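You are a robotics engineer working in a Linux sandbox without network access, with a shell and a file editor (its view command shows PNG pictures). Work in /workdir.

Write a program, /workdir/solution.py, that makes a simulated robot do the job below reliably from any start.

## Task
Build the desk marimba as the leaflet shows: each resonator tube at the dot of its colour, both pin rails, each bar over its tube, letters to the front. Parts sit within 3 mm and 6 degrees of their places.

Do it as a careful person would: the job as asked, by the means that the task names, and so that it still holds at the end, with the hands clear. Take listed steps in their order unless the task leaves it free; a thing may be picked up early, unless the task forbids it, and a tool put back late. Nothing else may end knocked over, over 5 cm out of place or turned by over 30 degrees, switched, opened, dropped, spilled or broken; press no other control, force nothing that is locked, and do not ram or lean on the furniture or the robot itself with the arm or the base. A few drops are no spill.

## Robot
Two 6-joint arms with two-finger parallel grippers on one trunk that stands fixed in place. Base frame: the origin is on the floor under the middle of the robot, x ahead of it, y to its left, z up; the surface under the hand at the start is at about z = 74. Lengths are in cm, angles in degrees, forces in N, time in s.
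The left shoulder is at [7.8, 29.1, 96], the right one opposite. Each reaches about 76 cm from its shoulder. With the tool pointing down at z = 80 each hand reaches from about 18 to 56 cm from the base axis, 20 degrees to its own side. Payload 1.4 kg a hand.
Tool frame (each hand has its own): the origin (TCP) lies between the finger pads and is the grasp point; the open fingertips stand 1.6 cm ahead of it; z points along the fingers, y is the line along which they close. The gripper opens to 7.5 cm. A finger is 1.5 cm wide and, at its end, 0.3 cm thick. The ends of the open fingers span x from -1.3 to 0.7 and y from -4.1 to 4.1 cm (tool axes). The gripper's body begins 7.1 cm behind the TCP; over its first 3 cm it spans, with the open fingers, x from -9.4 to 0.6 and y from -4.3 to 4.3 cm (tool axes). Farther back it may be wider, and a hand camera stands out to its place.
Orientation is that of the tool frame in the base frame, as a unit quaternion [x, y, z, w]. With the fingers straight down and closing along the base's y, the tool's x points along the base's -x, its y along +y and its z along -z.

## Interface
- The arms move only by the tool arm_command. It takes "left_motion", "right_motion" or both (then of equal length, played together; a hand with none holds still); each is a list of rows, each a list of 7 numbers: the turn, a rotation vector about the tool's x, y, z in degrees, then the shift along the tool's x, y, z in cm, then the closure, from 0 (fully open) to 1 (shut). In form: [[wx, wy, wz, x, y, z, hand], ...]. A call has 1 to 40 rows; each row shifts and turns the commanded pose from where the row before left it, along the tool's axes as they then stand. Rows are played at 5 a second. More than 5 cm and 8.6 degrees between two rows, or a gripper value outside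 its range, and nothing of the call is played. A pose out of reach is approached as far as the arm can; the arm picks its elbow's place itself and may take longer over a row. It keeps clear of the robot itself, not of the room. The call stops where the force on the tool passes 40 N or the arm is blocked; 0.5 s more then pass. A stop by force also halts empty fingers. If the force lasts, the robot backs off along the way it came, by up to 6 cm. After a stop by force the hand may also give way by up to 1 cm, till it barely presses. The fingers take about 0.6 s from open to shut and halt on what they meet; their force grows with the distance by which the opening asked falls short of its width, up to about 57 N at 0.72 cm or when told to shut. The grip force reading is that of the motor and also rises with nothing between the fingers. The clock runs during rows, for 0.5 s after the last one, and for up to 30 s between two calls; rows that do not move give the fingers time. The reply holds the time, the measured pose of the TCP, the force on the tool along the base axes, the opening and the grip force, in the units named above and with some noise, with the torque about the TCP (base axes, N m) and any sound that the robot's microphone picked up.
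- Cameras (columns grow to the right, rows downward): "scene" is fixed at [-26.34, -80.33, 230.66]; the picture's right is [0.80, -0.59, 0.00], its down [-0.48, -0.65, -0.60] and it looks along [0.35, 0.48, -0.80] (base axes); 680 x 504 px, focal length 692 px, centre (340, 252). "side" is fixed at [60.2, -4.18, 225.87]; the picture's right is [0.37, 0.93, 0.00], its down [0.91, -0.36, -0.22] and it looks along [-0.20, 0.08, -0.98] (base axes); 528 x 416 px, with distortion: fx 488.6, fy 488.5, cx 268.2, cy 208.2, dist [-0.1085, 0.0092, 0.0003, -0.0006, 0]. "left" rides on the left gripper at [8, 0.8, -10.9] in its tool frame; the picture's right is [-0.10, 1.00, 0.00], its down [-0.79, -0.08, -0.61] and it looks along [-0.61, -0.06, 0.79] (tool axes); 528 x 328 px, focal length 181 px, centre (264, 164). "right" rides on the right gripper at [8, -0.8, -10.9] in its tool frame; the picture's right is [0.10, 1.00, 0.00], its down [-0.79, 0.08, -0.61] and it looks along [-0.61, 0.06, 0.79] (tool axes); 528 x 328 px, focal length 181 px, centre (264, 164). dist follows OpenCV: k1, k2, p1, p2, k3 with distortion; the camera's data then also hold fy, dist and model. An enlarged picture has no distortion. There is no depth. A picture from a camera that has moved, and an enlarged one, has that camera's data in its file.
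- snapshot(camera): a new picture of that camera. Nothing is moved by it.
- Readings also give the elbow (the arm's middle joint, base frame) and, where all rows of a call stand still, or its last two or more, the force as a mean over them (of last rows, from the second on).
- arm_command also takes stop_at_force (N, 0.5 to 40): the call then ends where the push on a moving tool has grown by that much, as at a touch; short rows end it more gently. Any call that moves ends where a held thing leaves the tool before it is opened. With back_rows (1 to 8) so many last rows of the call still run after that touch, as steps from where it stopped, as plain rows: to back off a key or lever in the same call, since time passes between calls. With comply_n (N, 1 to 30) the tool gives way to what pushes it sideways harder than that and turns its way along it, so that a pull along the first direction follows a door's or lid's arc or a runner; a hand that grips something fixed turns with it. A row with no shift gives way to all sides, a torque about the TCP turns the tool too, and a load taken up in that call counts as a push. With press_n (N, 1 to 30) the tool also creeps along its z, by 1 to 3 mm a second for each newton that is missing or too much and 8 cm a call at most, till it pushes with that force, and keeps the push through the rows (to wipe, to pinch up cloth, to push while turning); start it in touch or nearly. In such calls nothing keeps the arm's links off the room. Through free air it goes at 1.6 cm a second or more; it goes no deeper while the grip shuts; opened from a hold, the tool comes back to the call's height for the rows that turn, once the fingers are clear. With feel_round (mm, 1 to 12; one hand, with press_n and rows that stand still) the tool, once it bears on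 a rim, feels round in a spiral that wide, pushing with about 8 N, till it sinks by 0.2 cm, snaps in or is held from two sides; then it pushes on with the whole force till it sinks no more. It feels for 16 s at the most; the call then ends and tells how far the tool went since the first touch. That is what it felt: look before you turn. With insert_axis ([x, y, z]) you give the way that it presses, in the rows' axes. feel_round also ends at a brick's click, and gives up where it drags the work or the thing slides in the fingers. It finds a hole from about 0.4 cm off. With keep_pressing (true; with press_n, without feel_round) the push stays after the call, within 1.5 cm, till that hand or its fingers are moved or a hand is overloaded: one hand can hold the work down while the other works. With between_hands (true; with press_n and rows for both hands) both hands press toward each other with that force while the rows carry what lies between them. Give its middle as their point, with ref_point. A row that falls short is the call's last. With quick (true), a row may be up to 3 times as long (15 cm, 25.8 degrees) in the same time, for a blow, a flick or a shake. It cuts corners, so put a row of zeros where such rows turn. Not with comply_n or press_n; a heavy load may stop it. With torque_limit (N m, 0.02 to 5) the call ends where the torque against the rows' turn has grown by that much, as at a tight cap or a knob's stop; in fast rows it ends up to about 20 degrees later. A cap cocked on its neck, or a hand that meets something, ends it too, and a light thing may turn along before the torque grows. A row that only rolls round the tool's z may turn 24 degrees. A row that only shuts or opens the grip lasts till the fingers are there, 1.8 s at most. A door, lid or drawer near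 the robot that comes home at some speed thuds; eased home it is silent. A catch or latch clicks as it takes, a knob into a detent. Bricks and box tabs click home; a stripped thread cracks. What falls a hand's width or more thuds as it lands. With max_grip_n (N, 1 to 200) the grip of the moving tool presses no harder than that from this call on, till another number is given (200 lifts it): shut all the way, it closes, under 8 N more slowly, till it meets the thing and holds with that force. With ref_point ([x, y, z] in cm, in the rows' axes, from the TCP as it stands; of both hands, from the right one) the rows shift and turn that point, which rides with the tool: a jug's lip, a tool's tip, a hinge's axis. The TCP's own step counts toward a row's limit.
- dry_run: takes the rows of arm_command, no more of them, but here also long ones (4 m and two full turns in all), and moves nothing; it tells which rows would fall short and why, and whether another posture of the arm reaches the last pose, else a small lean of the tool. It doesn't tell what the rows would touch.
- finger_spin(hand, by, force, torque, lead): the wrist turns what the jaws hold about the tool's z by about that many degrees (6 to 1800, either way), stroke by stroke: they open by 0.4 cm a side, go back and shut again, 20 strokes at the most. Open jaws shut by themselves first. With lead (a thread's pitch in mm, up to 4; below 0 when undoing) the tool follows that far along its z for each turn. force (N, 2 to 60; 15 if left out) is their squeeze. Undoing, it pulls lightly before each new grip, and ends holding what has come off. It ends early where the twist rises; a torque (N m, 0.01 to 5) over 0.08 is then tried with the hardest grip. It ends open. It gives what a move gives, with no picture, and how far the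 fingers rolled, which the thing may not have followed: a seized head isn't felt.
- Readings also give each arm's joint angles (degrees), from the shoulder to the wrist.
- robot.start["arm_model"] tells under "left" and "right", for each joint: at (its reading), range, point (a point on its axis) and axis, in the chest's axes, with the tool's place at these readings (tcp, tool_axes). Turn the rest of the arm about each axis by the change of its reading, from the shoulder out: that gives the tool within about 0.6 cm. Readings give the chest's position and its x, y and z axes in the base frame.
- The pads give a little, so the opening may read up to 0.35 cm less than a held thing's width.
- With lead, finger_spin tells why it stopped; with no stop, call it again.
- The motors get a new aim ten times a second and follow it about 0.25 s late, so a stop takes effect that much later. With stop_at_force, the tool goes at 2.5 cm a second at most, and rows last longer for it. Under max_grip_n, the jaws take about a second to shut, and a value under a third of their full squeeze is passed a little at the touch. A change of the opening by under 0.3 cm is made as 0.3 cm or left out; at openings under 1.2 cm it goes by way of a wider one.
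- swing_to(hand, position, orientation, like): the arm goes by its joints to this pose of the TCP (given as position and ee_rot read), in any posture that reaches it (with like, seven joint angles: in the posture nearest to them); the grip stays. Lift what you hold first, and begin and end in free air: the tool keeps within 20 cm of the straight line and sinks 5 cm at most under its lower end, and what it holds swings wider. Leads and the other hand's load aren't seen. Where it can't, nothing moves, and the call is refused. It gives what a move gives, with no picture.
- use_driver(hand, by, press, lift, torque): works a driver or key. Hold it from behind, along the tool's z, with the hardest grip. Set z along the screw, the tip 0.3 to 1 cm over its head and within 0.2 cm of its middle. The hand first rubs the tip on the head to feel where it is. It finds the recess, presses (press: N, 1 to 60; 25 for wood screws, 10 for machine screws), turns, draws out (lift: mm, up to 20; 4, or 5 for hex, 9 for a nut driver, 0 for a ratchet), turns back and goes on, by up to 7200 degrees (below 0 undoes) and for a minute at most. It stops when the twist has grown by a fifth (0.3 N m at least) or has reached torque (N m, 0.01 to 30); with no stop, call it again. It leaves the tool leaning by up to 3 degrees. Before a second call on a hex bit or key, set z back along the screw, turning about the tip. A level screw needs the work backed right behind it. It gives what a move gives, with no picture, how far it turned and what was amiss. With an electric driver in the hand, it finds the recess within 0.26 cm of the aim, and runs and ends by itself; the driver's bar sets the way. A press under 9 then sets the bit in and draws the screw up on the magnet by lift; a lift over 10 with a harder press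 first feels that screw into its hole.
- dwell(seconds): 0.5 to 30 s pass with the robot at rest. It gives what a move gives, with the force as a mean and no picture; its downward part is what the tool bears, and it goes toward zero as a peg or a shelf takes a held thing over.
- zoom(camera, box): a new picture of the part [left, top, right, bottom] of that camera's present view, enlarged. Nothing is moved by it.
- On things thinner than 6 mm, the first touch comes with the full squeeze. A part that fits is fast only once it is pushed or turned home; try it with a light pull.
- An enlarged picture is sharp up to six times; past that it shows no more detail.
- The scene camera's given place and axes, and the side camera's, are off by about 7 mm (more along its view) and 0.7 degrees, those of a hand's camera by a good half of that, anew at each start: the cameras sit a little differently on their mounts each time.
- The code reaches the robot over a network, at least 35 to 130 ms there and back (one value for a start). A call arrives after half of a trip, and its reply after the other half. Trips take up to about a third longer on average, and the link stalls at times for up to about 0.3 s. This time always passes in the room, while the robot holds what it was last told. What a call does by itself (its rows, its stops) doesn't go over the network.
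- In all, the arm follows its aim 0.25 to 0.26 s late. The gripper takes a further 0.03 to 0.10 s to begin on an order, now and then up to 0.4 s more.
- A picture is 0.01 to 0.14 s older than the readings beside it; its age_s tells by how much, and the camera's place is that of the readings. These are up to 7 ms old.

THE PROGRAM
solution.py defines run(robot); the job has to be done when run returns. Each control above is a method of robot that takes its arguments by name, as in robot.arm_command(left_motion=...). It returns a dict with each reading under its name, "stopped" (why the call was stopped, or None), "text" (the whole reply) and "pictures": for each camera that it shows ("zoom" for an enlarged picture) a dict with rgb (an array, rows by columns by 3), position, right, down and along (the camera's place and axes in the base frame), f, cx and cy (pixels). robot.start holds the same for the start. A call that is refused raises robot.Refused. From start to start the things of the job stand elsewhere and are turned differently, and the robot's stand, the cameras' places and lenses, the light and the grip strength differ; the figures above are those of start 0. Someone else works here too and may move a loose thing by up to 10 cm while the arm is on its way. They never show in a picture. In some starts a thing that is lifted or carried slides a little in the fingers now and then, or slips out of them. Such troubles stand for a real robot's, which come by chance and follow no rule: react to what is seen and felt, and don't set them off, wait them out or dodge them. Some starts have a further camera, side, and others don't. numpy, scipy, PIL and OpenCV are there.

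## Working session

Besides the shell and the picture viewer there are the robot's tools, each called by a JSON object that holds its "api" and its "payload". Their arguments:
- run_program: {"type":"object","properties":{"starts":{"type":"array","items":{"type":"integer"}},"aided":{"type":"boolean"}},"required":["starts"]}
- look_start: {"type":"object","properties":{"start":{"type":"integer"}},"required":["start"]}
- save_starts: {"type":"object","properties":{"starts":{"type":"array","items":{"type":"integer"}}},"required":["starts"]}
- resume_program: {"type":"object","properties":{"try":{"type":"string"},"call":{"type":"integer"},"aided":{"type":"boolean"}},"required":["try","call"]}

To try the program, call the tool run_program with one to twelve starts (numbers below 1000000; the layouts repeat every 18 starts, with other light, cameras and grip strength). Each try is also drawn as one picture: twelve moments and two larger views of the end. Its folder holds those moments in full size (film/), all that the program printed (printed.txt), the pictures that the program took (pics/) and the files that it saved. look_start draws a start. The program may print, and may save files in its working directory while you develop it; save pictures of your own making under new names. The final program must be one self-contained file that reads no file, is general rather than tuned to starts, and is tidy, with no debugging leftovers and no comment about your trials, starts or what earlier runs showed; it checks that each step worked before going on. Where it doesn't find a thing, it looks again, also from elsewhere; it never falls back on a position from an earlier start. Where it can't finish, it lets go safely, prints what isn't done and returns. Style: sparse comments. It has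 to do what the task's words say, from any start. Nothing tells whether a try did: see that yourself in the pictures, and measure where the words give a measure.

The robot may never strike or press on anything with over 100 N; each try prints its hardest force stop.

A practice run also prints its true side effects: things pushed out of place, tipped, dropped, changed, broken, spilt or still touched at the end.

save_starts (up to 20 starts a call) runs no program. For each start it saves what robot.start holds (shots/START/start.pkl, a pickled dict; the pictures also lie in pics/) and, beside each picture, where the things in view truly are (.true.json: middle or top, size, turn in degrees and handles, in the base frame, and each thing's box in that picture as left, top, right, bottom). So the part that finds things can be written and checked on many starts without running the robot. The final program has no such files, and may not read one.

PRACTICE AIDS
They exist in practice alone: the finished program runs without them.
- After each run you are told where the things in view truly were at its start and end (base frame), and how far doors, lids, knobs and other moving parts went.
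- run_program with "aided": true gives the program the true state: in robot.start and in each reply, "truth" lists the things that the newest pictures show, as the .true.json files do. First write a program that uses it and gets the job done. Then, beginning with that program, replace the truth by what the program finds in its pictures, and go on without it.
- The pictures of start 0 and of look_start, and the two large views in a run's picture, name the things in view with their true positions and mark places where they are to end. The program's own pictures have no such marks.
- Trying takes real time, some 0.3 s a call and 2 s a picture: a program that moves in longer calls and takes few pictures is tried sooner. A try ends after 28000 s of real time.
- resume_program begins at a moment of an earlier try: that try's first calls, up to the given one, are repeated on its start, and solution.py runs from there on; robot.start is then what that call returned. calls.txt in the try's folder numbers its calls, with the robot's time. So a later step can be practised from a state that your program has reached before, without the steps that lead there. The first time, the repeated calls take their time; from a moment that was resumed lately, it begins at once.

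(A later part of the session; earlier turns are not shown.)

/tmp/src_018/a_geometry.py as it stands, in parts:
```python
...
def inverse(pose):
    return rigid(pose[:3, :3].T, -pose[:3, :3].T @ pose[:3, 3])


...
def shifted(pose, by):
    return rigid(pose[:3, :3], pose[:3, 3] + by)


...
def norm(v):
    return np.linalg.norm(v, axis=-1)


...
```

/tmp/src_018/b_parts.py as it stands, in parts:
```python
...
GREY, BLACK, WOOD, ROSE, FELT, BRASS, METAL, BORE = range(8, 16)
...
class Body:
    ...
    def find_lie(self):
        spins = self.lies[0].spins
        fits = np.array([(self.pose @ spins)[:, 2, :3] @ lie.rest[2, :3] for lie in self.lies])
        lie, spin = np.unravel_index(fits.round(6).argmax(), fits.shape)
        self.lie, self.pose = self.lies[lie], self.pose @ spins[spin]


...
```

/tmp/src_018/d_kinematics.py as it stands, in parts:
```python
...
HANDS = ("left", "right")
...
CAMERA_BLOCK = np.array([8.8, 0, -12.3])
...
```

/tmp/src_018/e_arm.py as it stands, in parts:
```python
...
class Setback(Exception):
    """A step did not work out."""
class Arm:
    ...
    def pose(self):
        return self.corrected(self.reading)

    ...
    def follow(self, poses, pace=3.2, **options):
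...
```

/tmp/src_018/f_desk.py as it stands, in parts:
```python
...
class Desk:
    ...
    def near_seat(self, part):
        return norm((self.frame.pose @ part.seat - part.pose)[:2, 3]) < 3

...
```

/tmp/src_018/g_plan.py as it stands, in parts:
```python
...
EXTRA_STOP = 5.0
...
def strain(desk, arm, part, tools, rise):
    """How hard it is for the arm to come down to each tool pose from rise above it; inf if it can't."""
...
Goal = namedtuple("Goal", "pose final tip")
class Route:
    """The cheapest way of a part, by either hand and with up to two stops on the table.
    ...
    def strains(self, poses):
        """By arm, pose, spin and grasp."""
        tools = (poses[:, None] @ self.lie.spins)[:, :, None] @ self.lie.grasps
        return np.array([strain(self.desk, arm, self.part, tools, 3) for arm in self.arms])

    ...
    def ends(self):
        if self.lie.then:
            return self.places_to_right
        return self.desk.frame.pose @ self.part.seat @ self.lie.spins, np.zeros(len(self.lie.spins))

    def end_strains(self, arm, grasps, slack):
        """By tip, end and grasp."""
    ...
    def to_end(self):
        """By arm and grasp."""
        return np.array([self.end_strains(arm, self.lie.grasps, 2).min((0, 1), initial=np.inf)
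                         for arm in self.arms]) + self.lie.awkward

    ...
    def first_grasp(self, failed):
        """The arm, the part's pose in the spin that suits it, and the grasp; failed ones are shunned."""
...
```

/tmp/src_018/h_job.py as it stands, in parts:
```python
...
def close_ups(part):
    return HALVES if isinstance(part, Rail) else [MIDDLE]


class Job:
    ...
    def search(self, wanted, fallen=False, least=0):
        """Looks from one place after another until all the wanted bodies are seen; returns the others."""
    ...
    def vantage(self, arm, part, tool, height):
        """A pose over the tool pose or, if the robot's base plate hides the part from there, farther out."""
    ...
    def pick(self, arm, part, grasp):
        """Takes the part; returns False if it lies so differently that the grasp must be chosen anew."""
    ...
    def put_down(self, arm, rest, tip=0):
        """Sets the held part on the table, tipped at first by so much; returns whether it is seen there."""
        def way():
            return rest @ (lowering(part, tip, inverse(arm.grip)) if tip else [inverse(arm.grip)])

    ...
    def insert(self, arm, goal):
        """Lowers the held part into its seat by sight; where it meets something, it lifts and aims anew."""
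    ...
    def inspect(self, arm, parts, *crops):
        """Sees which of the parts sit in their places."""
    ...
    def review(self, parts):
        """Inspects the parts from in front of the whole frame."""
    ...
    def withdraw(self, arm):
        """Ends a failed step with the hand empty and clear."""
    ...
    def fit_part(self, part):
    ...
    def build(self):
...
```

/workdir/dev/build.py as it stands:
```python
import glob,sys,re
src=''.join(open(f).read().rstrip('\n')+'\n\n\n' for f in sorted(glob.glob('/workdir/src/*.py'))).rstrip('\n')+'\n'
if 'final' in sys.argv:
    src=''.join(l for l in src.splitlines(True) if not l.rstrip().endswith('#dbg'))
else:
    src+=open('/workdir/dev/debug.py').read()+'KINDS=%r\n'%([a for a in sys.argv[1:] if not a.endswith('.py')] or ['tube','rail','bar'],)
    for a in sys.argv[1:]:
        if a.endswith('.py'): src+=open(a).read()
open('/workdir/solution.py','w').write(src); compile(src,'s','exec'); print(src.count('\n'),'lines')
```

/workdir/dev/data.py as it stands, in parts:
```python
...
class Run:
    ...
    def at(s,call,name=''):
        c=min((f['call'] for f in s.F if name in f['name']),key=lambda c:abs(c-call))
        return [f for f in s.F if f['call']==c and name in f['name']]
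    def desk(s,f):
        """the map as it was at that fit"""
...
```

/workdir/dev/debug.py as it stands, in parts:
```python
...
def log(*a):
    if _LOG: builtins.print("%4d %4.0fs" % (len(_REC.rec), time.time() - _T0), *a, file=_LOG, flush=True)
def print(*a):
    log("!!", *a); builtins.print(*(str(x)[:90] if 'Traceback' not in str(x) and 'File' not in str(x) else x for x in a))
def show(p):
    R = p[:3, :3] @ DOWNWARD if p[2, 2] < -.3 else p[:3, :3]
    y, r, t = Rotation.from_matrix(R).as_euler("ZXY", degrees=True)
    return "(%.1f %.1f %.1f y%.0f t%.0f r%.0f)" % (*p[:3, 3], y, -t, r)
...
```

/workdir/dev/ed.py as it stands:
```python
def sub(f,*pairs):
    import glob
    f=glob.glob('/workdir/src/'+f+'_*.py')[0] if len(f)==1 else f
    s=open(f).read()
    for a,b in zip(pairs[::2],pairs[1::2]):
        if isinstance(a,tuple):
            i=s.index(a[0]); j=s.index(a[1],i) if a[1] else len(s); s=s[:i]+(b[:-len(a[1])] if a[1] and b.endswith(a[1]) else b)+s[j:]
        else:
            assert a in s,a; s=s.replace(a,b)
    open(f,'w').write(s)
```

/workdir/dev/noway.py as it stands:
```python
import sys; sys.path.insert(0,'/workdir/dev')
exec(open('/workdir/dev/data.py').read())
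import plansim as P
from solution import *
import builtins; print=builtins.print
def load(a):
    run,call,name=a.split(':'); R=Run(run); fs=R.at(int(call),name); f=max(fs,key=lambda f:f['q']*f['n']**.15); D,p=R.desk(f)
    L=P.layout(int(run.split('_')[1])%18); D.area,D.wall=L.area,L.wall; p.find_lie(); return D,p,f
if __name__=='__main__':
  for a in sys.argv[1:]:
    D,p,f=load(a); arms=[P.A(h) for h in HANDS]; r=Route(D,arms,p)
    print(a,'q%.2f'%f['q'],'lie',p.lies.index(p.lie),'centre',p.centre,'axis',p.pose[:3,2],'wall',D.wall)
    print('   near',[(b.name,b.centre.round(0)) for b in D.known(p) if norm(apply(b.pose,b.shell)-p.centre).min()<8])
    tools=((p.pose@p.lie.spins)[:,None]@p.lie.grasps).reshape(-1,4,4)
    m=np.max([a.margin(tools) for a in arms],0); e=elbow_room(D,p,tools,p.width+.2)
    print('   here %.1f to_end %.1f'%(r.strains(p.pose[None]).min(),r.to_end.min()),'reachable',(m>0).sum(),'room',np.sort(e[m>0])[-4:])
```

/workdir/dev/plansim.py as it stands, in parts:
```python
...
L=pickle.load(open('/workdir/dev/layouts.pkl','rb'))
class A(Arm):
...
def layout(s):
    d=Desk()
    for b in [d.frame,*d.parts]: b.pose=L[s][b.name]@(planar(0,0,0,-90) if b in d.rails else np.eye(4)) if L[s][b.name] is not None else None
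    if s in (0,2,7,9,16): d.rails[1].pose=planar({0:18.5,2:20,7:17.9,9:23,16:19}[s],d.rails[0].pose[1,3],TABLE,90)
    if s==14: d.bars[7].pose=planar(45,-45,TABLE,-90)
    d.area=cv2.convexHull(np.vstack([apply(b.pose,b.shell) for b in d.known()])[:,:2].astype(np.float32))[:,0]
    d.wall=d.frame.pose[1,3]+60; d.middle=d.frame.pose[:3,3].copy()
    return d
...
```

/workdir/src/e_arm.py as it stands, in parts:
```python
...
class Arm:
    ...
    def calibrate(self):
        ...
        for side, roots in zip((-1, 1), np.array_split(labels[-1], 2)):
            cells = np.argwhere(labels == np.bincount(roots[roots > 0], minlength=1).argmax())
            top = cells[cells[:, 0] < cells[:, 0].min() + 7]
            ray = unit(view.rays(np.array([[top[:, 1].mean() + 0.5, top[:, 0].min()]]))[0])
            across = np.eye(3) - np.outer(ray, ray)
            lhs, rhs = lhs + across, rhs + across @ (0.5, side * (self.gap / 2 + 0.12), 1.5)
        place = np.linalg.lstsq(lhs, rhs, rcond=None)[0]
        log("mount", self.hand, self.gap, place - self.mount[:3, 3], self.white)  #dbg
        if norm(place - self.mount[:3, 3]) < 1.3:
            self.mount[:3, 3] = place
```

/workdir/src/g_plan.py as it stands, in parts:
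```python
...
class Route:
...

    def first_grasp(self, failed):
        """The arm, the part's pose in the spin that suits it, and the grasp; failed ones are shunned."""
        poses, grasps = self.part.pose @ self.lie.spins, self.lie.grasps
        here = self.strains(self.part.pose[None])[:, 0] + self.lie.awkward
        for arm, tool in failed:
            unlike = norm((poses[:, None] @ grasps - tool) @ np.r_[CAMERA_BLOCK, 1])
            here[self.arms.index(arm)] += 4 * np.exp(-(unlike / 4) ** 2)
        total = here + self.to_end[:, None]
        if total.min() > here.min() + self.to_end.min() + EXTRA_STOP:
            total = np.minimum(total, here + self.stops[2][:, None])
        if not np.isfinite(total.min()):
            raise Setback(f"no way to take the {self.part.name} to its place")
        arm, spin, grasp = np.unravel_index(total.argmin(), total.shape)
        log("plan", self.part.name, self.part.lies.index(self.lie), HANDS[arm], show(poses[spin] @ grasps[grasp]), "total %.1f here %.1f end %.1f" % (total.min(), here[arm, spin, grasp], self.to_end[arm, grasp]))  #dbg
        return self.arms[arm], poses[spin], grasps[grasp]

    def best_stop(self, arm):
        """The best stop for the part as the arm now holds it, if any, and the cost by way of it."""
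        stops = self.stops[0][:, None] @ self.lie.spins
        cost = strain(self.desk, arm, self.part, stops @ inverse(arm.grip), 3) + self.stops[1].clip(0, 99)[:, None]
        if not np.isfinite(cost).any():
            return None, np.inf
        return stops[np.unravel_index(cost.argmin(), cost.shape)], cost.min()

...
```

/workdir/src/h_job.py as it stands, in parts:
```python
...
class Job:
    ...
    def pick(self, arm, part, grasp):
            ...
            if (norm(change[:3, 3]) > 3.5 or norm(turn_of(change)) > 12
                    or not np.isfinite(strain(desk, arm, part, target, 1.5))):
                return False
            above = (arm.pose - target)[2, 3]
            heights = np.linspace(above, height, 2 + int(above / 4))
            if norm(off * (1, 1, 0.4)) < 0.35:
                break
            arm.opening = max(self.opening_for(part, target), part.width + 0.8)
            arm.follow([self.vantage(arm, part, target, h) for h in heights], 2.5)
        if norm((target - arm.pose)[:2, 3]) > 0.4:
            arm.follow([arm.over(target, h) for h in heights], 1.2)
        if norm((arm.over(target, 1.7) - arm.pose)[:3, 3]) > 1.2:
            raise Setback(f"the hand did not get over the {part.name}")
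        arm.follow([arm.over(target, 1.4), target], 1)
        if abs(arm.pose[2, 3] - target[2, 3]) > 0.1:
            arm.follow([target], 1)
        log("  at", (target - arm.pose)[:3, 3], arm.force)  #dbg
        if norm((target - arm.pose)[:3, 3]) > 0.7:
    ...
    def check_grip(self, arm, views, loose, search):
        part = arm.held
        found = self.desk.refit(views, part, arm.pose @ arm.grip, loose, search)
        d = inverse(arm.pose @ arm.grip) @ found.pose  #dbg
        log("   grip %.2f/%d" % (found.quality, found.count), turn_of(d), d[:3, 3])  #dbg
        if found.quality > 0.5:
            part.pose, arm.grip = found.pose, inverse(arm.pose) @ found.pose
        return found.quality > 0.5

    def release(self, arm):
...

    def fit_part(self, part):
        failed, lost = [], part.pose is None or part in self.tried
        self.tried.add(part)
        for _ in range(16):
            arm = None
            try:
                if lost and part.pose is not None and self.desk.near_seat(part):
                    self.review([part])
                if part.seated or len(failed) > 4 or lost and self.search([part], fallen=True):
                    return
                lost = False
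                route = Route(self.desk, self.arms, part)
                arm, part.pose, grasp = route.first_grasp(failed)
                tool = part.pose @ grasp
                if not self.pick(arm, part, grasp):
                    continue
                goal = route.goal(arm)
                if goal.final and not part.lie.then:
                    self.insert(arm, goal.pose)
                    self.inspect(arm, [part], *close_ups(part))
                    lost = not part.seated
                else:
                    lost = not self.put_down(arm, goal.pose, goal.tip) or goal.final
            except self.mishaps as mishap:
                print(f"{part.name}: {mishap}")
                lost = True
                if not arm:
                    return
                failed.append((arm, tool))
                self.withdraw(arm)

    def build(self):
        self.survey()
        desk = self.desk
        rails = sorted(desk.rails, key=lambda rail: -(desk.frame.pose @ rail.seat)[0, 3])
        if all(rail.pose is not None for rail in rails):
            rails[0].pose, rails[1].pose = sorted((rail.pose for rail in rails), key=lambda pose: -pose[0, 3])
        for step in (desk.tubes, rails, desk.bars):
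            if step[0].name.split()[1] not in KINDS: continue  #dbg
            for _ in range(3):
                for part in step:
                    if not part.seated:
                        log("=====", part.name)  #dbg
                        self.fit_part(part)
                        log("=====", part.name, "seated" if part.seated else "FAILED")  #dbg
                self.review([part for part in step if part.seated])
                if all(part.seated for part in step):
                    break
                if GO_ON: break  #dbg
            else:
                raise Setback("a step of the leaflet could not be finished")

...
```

View /tmp/a.png

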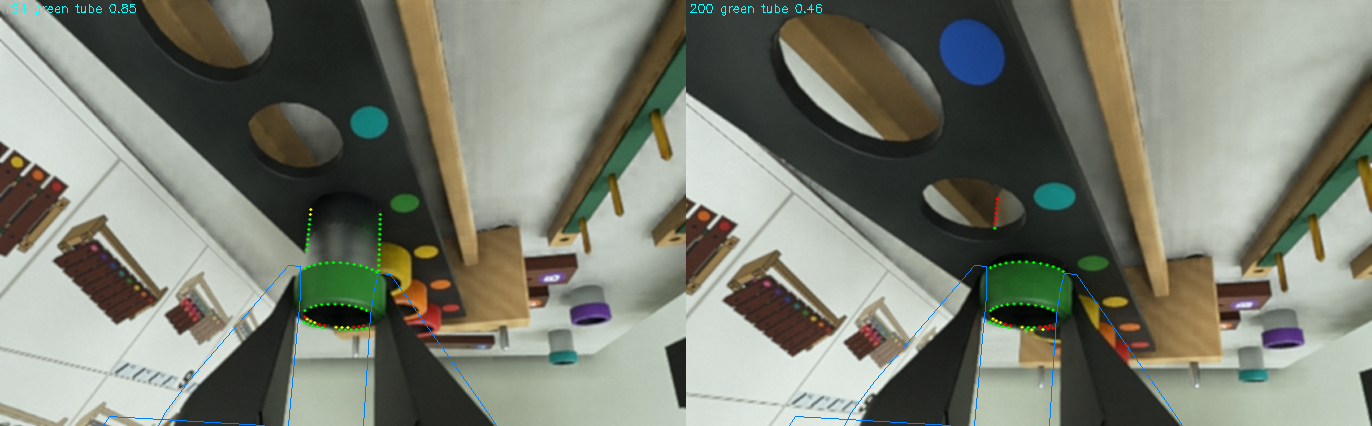

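```bash
cd /workdir; cat > /tmp/t.py <<'E'
import sys; sys.argv=['x']
exec(open('/workdir/dev/noway.py').read())
R=Run('18_18'); last=None
for f in R.F:
    for k,p in f['others']:
        if k[2]==FELT and p[0,3]<22 and (last is None or abs(p-last).max()>1e-6) and f['call']<410:
            last=p; print(f['call'],show(p),end='; ')
print()
f=R.at(396)[0]; D,b=R.desk(f); L=P.layout(0); D.area,D.wall=L.area,L.wall
p=min(D.rails,key=lambda r:r.pose[0,3]); p.find_lie(); arms=[P.A(h) for h in HANDS]; print(show(p.pose))
base=p.pose
for dx in (0,.3,.6,1,1.5):
    p.pose=shifted(base,(dx,0,0)); r=Route(D,arms,p); print(dx,r.strains(p.pose[None]).min())
for t in R.start['truth']:
    if 'rail' in t['name']: print(t)
E
python3 /tmp/t.py; sed -n 1,60p dev/plansim.py
```

```text
28 (16.7 13.8 74.5 y-91 t1 r-1); 32 (17.0 13.8 75.0 y-91 t1 r-0); 36 (18.3 13.4 74.5 y-91 t1 r-0); 41 (18.5 13.7 74.0 y-91 t-0 r0); 103 (17.5 12.0 74.0 y-85 t-0 r0); 206 (18.2 13.7 74.0 y-90 t-0 r0); 304 (14.9 12.7 74.0 y-84 t0 r1); 306 (14.8 12.5 74.0 y-84 t-0 r0); 408 (18.3 13.5 74.0 y-90 t0 r-0); 
(14.8 12.5 74.0 y-84 t-0 r0)
0 inf
0.3 inf
0.6 23.692239120838444
1 6.166384014519963
1.5 5.374511285708529
"""plansim.py threshold layouts...  |  plansim.py fall kind count layouts..."""
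import sys,pickle,time; sys.path.insert(0,'/workdir')
from solution import *
import builtins; print=builtins.print
L=pickle.load(open('/workdir/dev/layouts.pkl','rb'))
class A(Arm):
    def __init__(s,h): s.hand=h; s.postures,s.errors,s.weights=np.zeros((0,6)),np.zeros((0,3)),np.zeros((0,3))
def layout(s):
    d=Desk()
    for b in [d.frame,*d.parts]: b.pose=L[s][b.name]@(planar(0,0,0,-90) if b in d.rails else np.eye(4)) if L[s][b.name] is not None else None
    if s in (0,2,7,9,16): d.rails[1].pose=planar({0:18.5,2:20,7:17.9,9:23,16:19}[s],d.rails[0].pose[1,3],TABLE,90)
    if s==14: d.bars[7].pose=planar(45,-45,TABLE,-90)
    d.area=cv2.convexHull(np.vstack([apply(b.pose,b.shell) for b in d.known()])[:,:2].astype(np.float32))[:,0]
    d.wall=d.frame.pose[1,3]+60; d.middle=d.frame.pose[:3,3].copy()
    return d
def carry_out(d,arms,p,stop=lambda p:False):
    txt=''; worst=0
    for i in range(8):
        p.find_lie()
        if stop(p): return txt,worst,i
        r=Route(d,arms,p)
        try:
            arm,p.pose,g=r.first_grasp([]); arm.grip=inverse(g); c1=strain(d,arm,p,p.pose@g,3); goal=r.goal(arm)
        except Setback as e: return txt+' NOWAY',99,i
        seat=goal.final and not p.lie.then
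        end=goal.pose@(lowering(p,goal.tip,g)[0] if goal.tip else g)
        c2=strain(d,arm,p,raised(end,.4*seat),p.entry+2 if seat else 3); worst=max(worst,c1,c2)
        txt+=' %s[%s c%.0f>%s c%.0f tip%d]'%(arm.hand[0],show(p.pose@g),c1,show(end),c2,goal.tip); p.pose=goal.pose
        if seat: return txt,worst,i+1
    return txt,99,8
if __name__=='__main__':
  fall=sys.argv[1]=='fall'
  for s in map(int,sys.argv[4 if fall else 2:]):
    d=layout(s); arms=[A(h) for h in HANDS]; t0=time.time(); out=[]; moves=0; rng=np.random.default_rng(s)
    rails=sorted(d.rails,key=lambda r:-(d.frame.pose@r.seat)[0,3]); rails[0].pose,rails[1].pose=sorted((r.pose for r in rails),key=lambda p:-p[0,3])
    if fall:
        kind=[p for p in d.tubes+rails+d.bars if sys.argv[2] in p.name]; pick=list(rng.choice(kind,int(sys.argv[3])))
    for p in d.tubes+rails+d.bars:
        if fall:
            home=p.pose
            for _ in range(pick.count(p)):
                for _ in range(500):
                    lie=rng.choice(p.lies[1:]); yaw=rng.uniform(0,360) if p in d.tubes else heading(home[:3,0])+rng.normal()*8+180*rng.integers(2)
                    p.pose=planar(*(home[:3,3]+rng.normal(size=3)*(3,3,0)),yaw)@lie.rest; pts=apply(p.pose,p.shell)
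                    if d.room(pts,p).min()>.1 and pts[:,0].min()>15: break
                t0=time.time(); txt,worst,n=carry_out(d,arms,p,lambda p:not p.lie.then)
                print(s,p.name,p.lies.index(lie),'n',n,'worst %.0f %.0fs'%(worst,time.time()-t0),re.sub(r'\.\d| r-?0','',txt) if (re:=__import__('re')) else '',show(p.pose) if worst==99 else '',flush=True)
        else:
            txt,worst,n=carry_out(d,arms,p); moves+=n
            if worst>float(sys.argv[1]) or n>2: out.append(p.name[:3]+p.name.split()[1][0].upper()+__import__('re').sub(r'\.\d| r-?0| tip0','',txt))
        p.seated=True; d.move(d.frame,d.frame.pose)
    if not fall: print(s,'moves',moves,'%.0fs'%(time.time()-t0),' | '.join(out),flush=True)
```

```bash
cd /workdir; cat > /tmp/e.py <<'E'
import sys; sys.path.insert(0,'/workdir/dev')
from ed import sub
sub('e','self.mount[:3, 3]) < 1.3','self.mount[:3, 3]) < 2.6')
sub('g',('    def best_stop(self, arm):',''),'''    def grasp_of(self, arm):
        """The grasp as it is seen, less what may be an error of sight, and how awkward it is."""
        grasp = inverse(arm.grip)
        apart = self.lie.grasps - grasp
        like = np.argmin(norm(apart @ np.r_[CAMERA_BLOCK, 1]) + norm(apart[:, :3, 3]))
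        return shifted(grasp, apart[like, :3, 3].clip(-0.5, 0.5)), self.lie.awkward[like]

    def best_stop(self, arm):
        """The best stop for the part as the arm now holds it, if any, and the cost by way of it."""
        stops = self.stops[0][:, None] @ self.lie.spins
        cost = strain(self.desk, arm, self.part, stops @ self.grasp_of(arm)[0], 3) + self.stops[1].clip(0, 99)[:, None]
        if not np.isfinite(cost).any():
            return None, np.inf
        return stops[np.unravel_index(cost.argmin(), cost.shape)], cost.min()

    def goal(self, arm):
        """Where the arm best takes the part as it now holds it."""
        grasp, awkward = self.grasp_of(arm)
        direct = self.end_strains(arm, grasp[None], 1)[..., 0] + awkward - 2
        log("destination direct %.1f best %.1f" % (direct.min(), self.to_end.min()))  #dbg
        if direct.min() > self.to_end.min() + EXTRA_STOP:
            stop, cost = self.best_stop(arm)
            if cost < direct.min():
                return Goal(stop, False, 0)
        if not np.isfinite(direct.min()):
            raise Setback(f"the {self.part.name} cannot be taken anywhere as it is held")
        tip, end = np.unravel_index(direct.argmin(), direct.shape)
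        return Goal(self.ends[0][end], True, self.lie.tips[tip] if self.lie.then else 0)
''')
sub('h','''            arm.follow([self.vantage(arm, part, target, h) for h in heights], 2.5)
''','''            way = [self.vantage(arm, part, target, h) for h in heights]
            arm.follow(way, 2)
            if (arm.pose - way[-1])[2, 3] > 1.5:
                raise Setback(f"something is in the way to the {part.name}")
''',
'''        if found.quality > 0.5:
            part.pose, arm.grip = found.pose, inverse(arm.pose) @ found.pose
        return found.quality > 0.5
''','''        seen = found.quality > 0.5 or isinstance(part, Tube) and found.score > 0
        if seen:
            part.pose, arm.grip = found.pose, inverse(arm.pose) @ found.pose
        return seen
''',
('    def fit_part(self, part):','    def build(self):'),'''    def fit_part(self, part):
        used, setbacks, lost = [], 0, part.pose is None or part in self.tried
        self.tried.add(part)
        for _ in range(16):
            arm = None
            try:
                if lost and part.pose is not None and self.desk.near_seat(part):
                    self.review([part])
                if part.seated or setbacks > 4 or lost and self.search([part], fallen=True):
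                    return
                route = Route(self.desk, self.arms, part)
                arm, part.pose, grasp = route.first_grasp(used)
                used.append((arm, part.pose @ grasp))
                lost = False
                if not self.pick(arm, part, grasp):
                    continue
                goal = route.goal(arm)
                if goal.final and not part.lie.then:
                    self.insert(arm, goal.pose)
                    self.inspect(arm, [part], *close_ups(part))
                    lost = not part.seated
                else:
                    lost = not self.put_down(arm, goal.pose, goal.tip) or goal.final
            except self.mishaps as mishap:
                print(f"{part.name}: {mishap}")
                if arm:
                    self.withdraw(arm)
                elif lost:
                    return
                setbacks, lost = setbacks + 1, True

''')
sub('g','def first_grasp(self, failed):','def first_grasp(self, used):','and the grasp; failed ones are shunned','and the grasp; those used before are shunned','for arm, tool in failed:','for arm, tool in used:')
E
python3 /tmp/e.py; python3 dev/build.py; python3 dev/plansim.py 9 13 14 17
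```

```text
1683 lines
13 moves 19 3s 
14 moves 20 9s 
17 moves 21 13s 
```

```bash
cd /workdir; rm -rf /tmp/src_019; cp -r src /tmp/src_019; df -h /workdir | tail -1
```

```text
/dev/vda        252G  7.7G   74G  10% /
```

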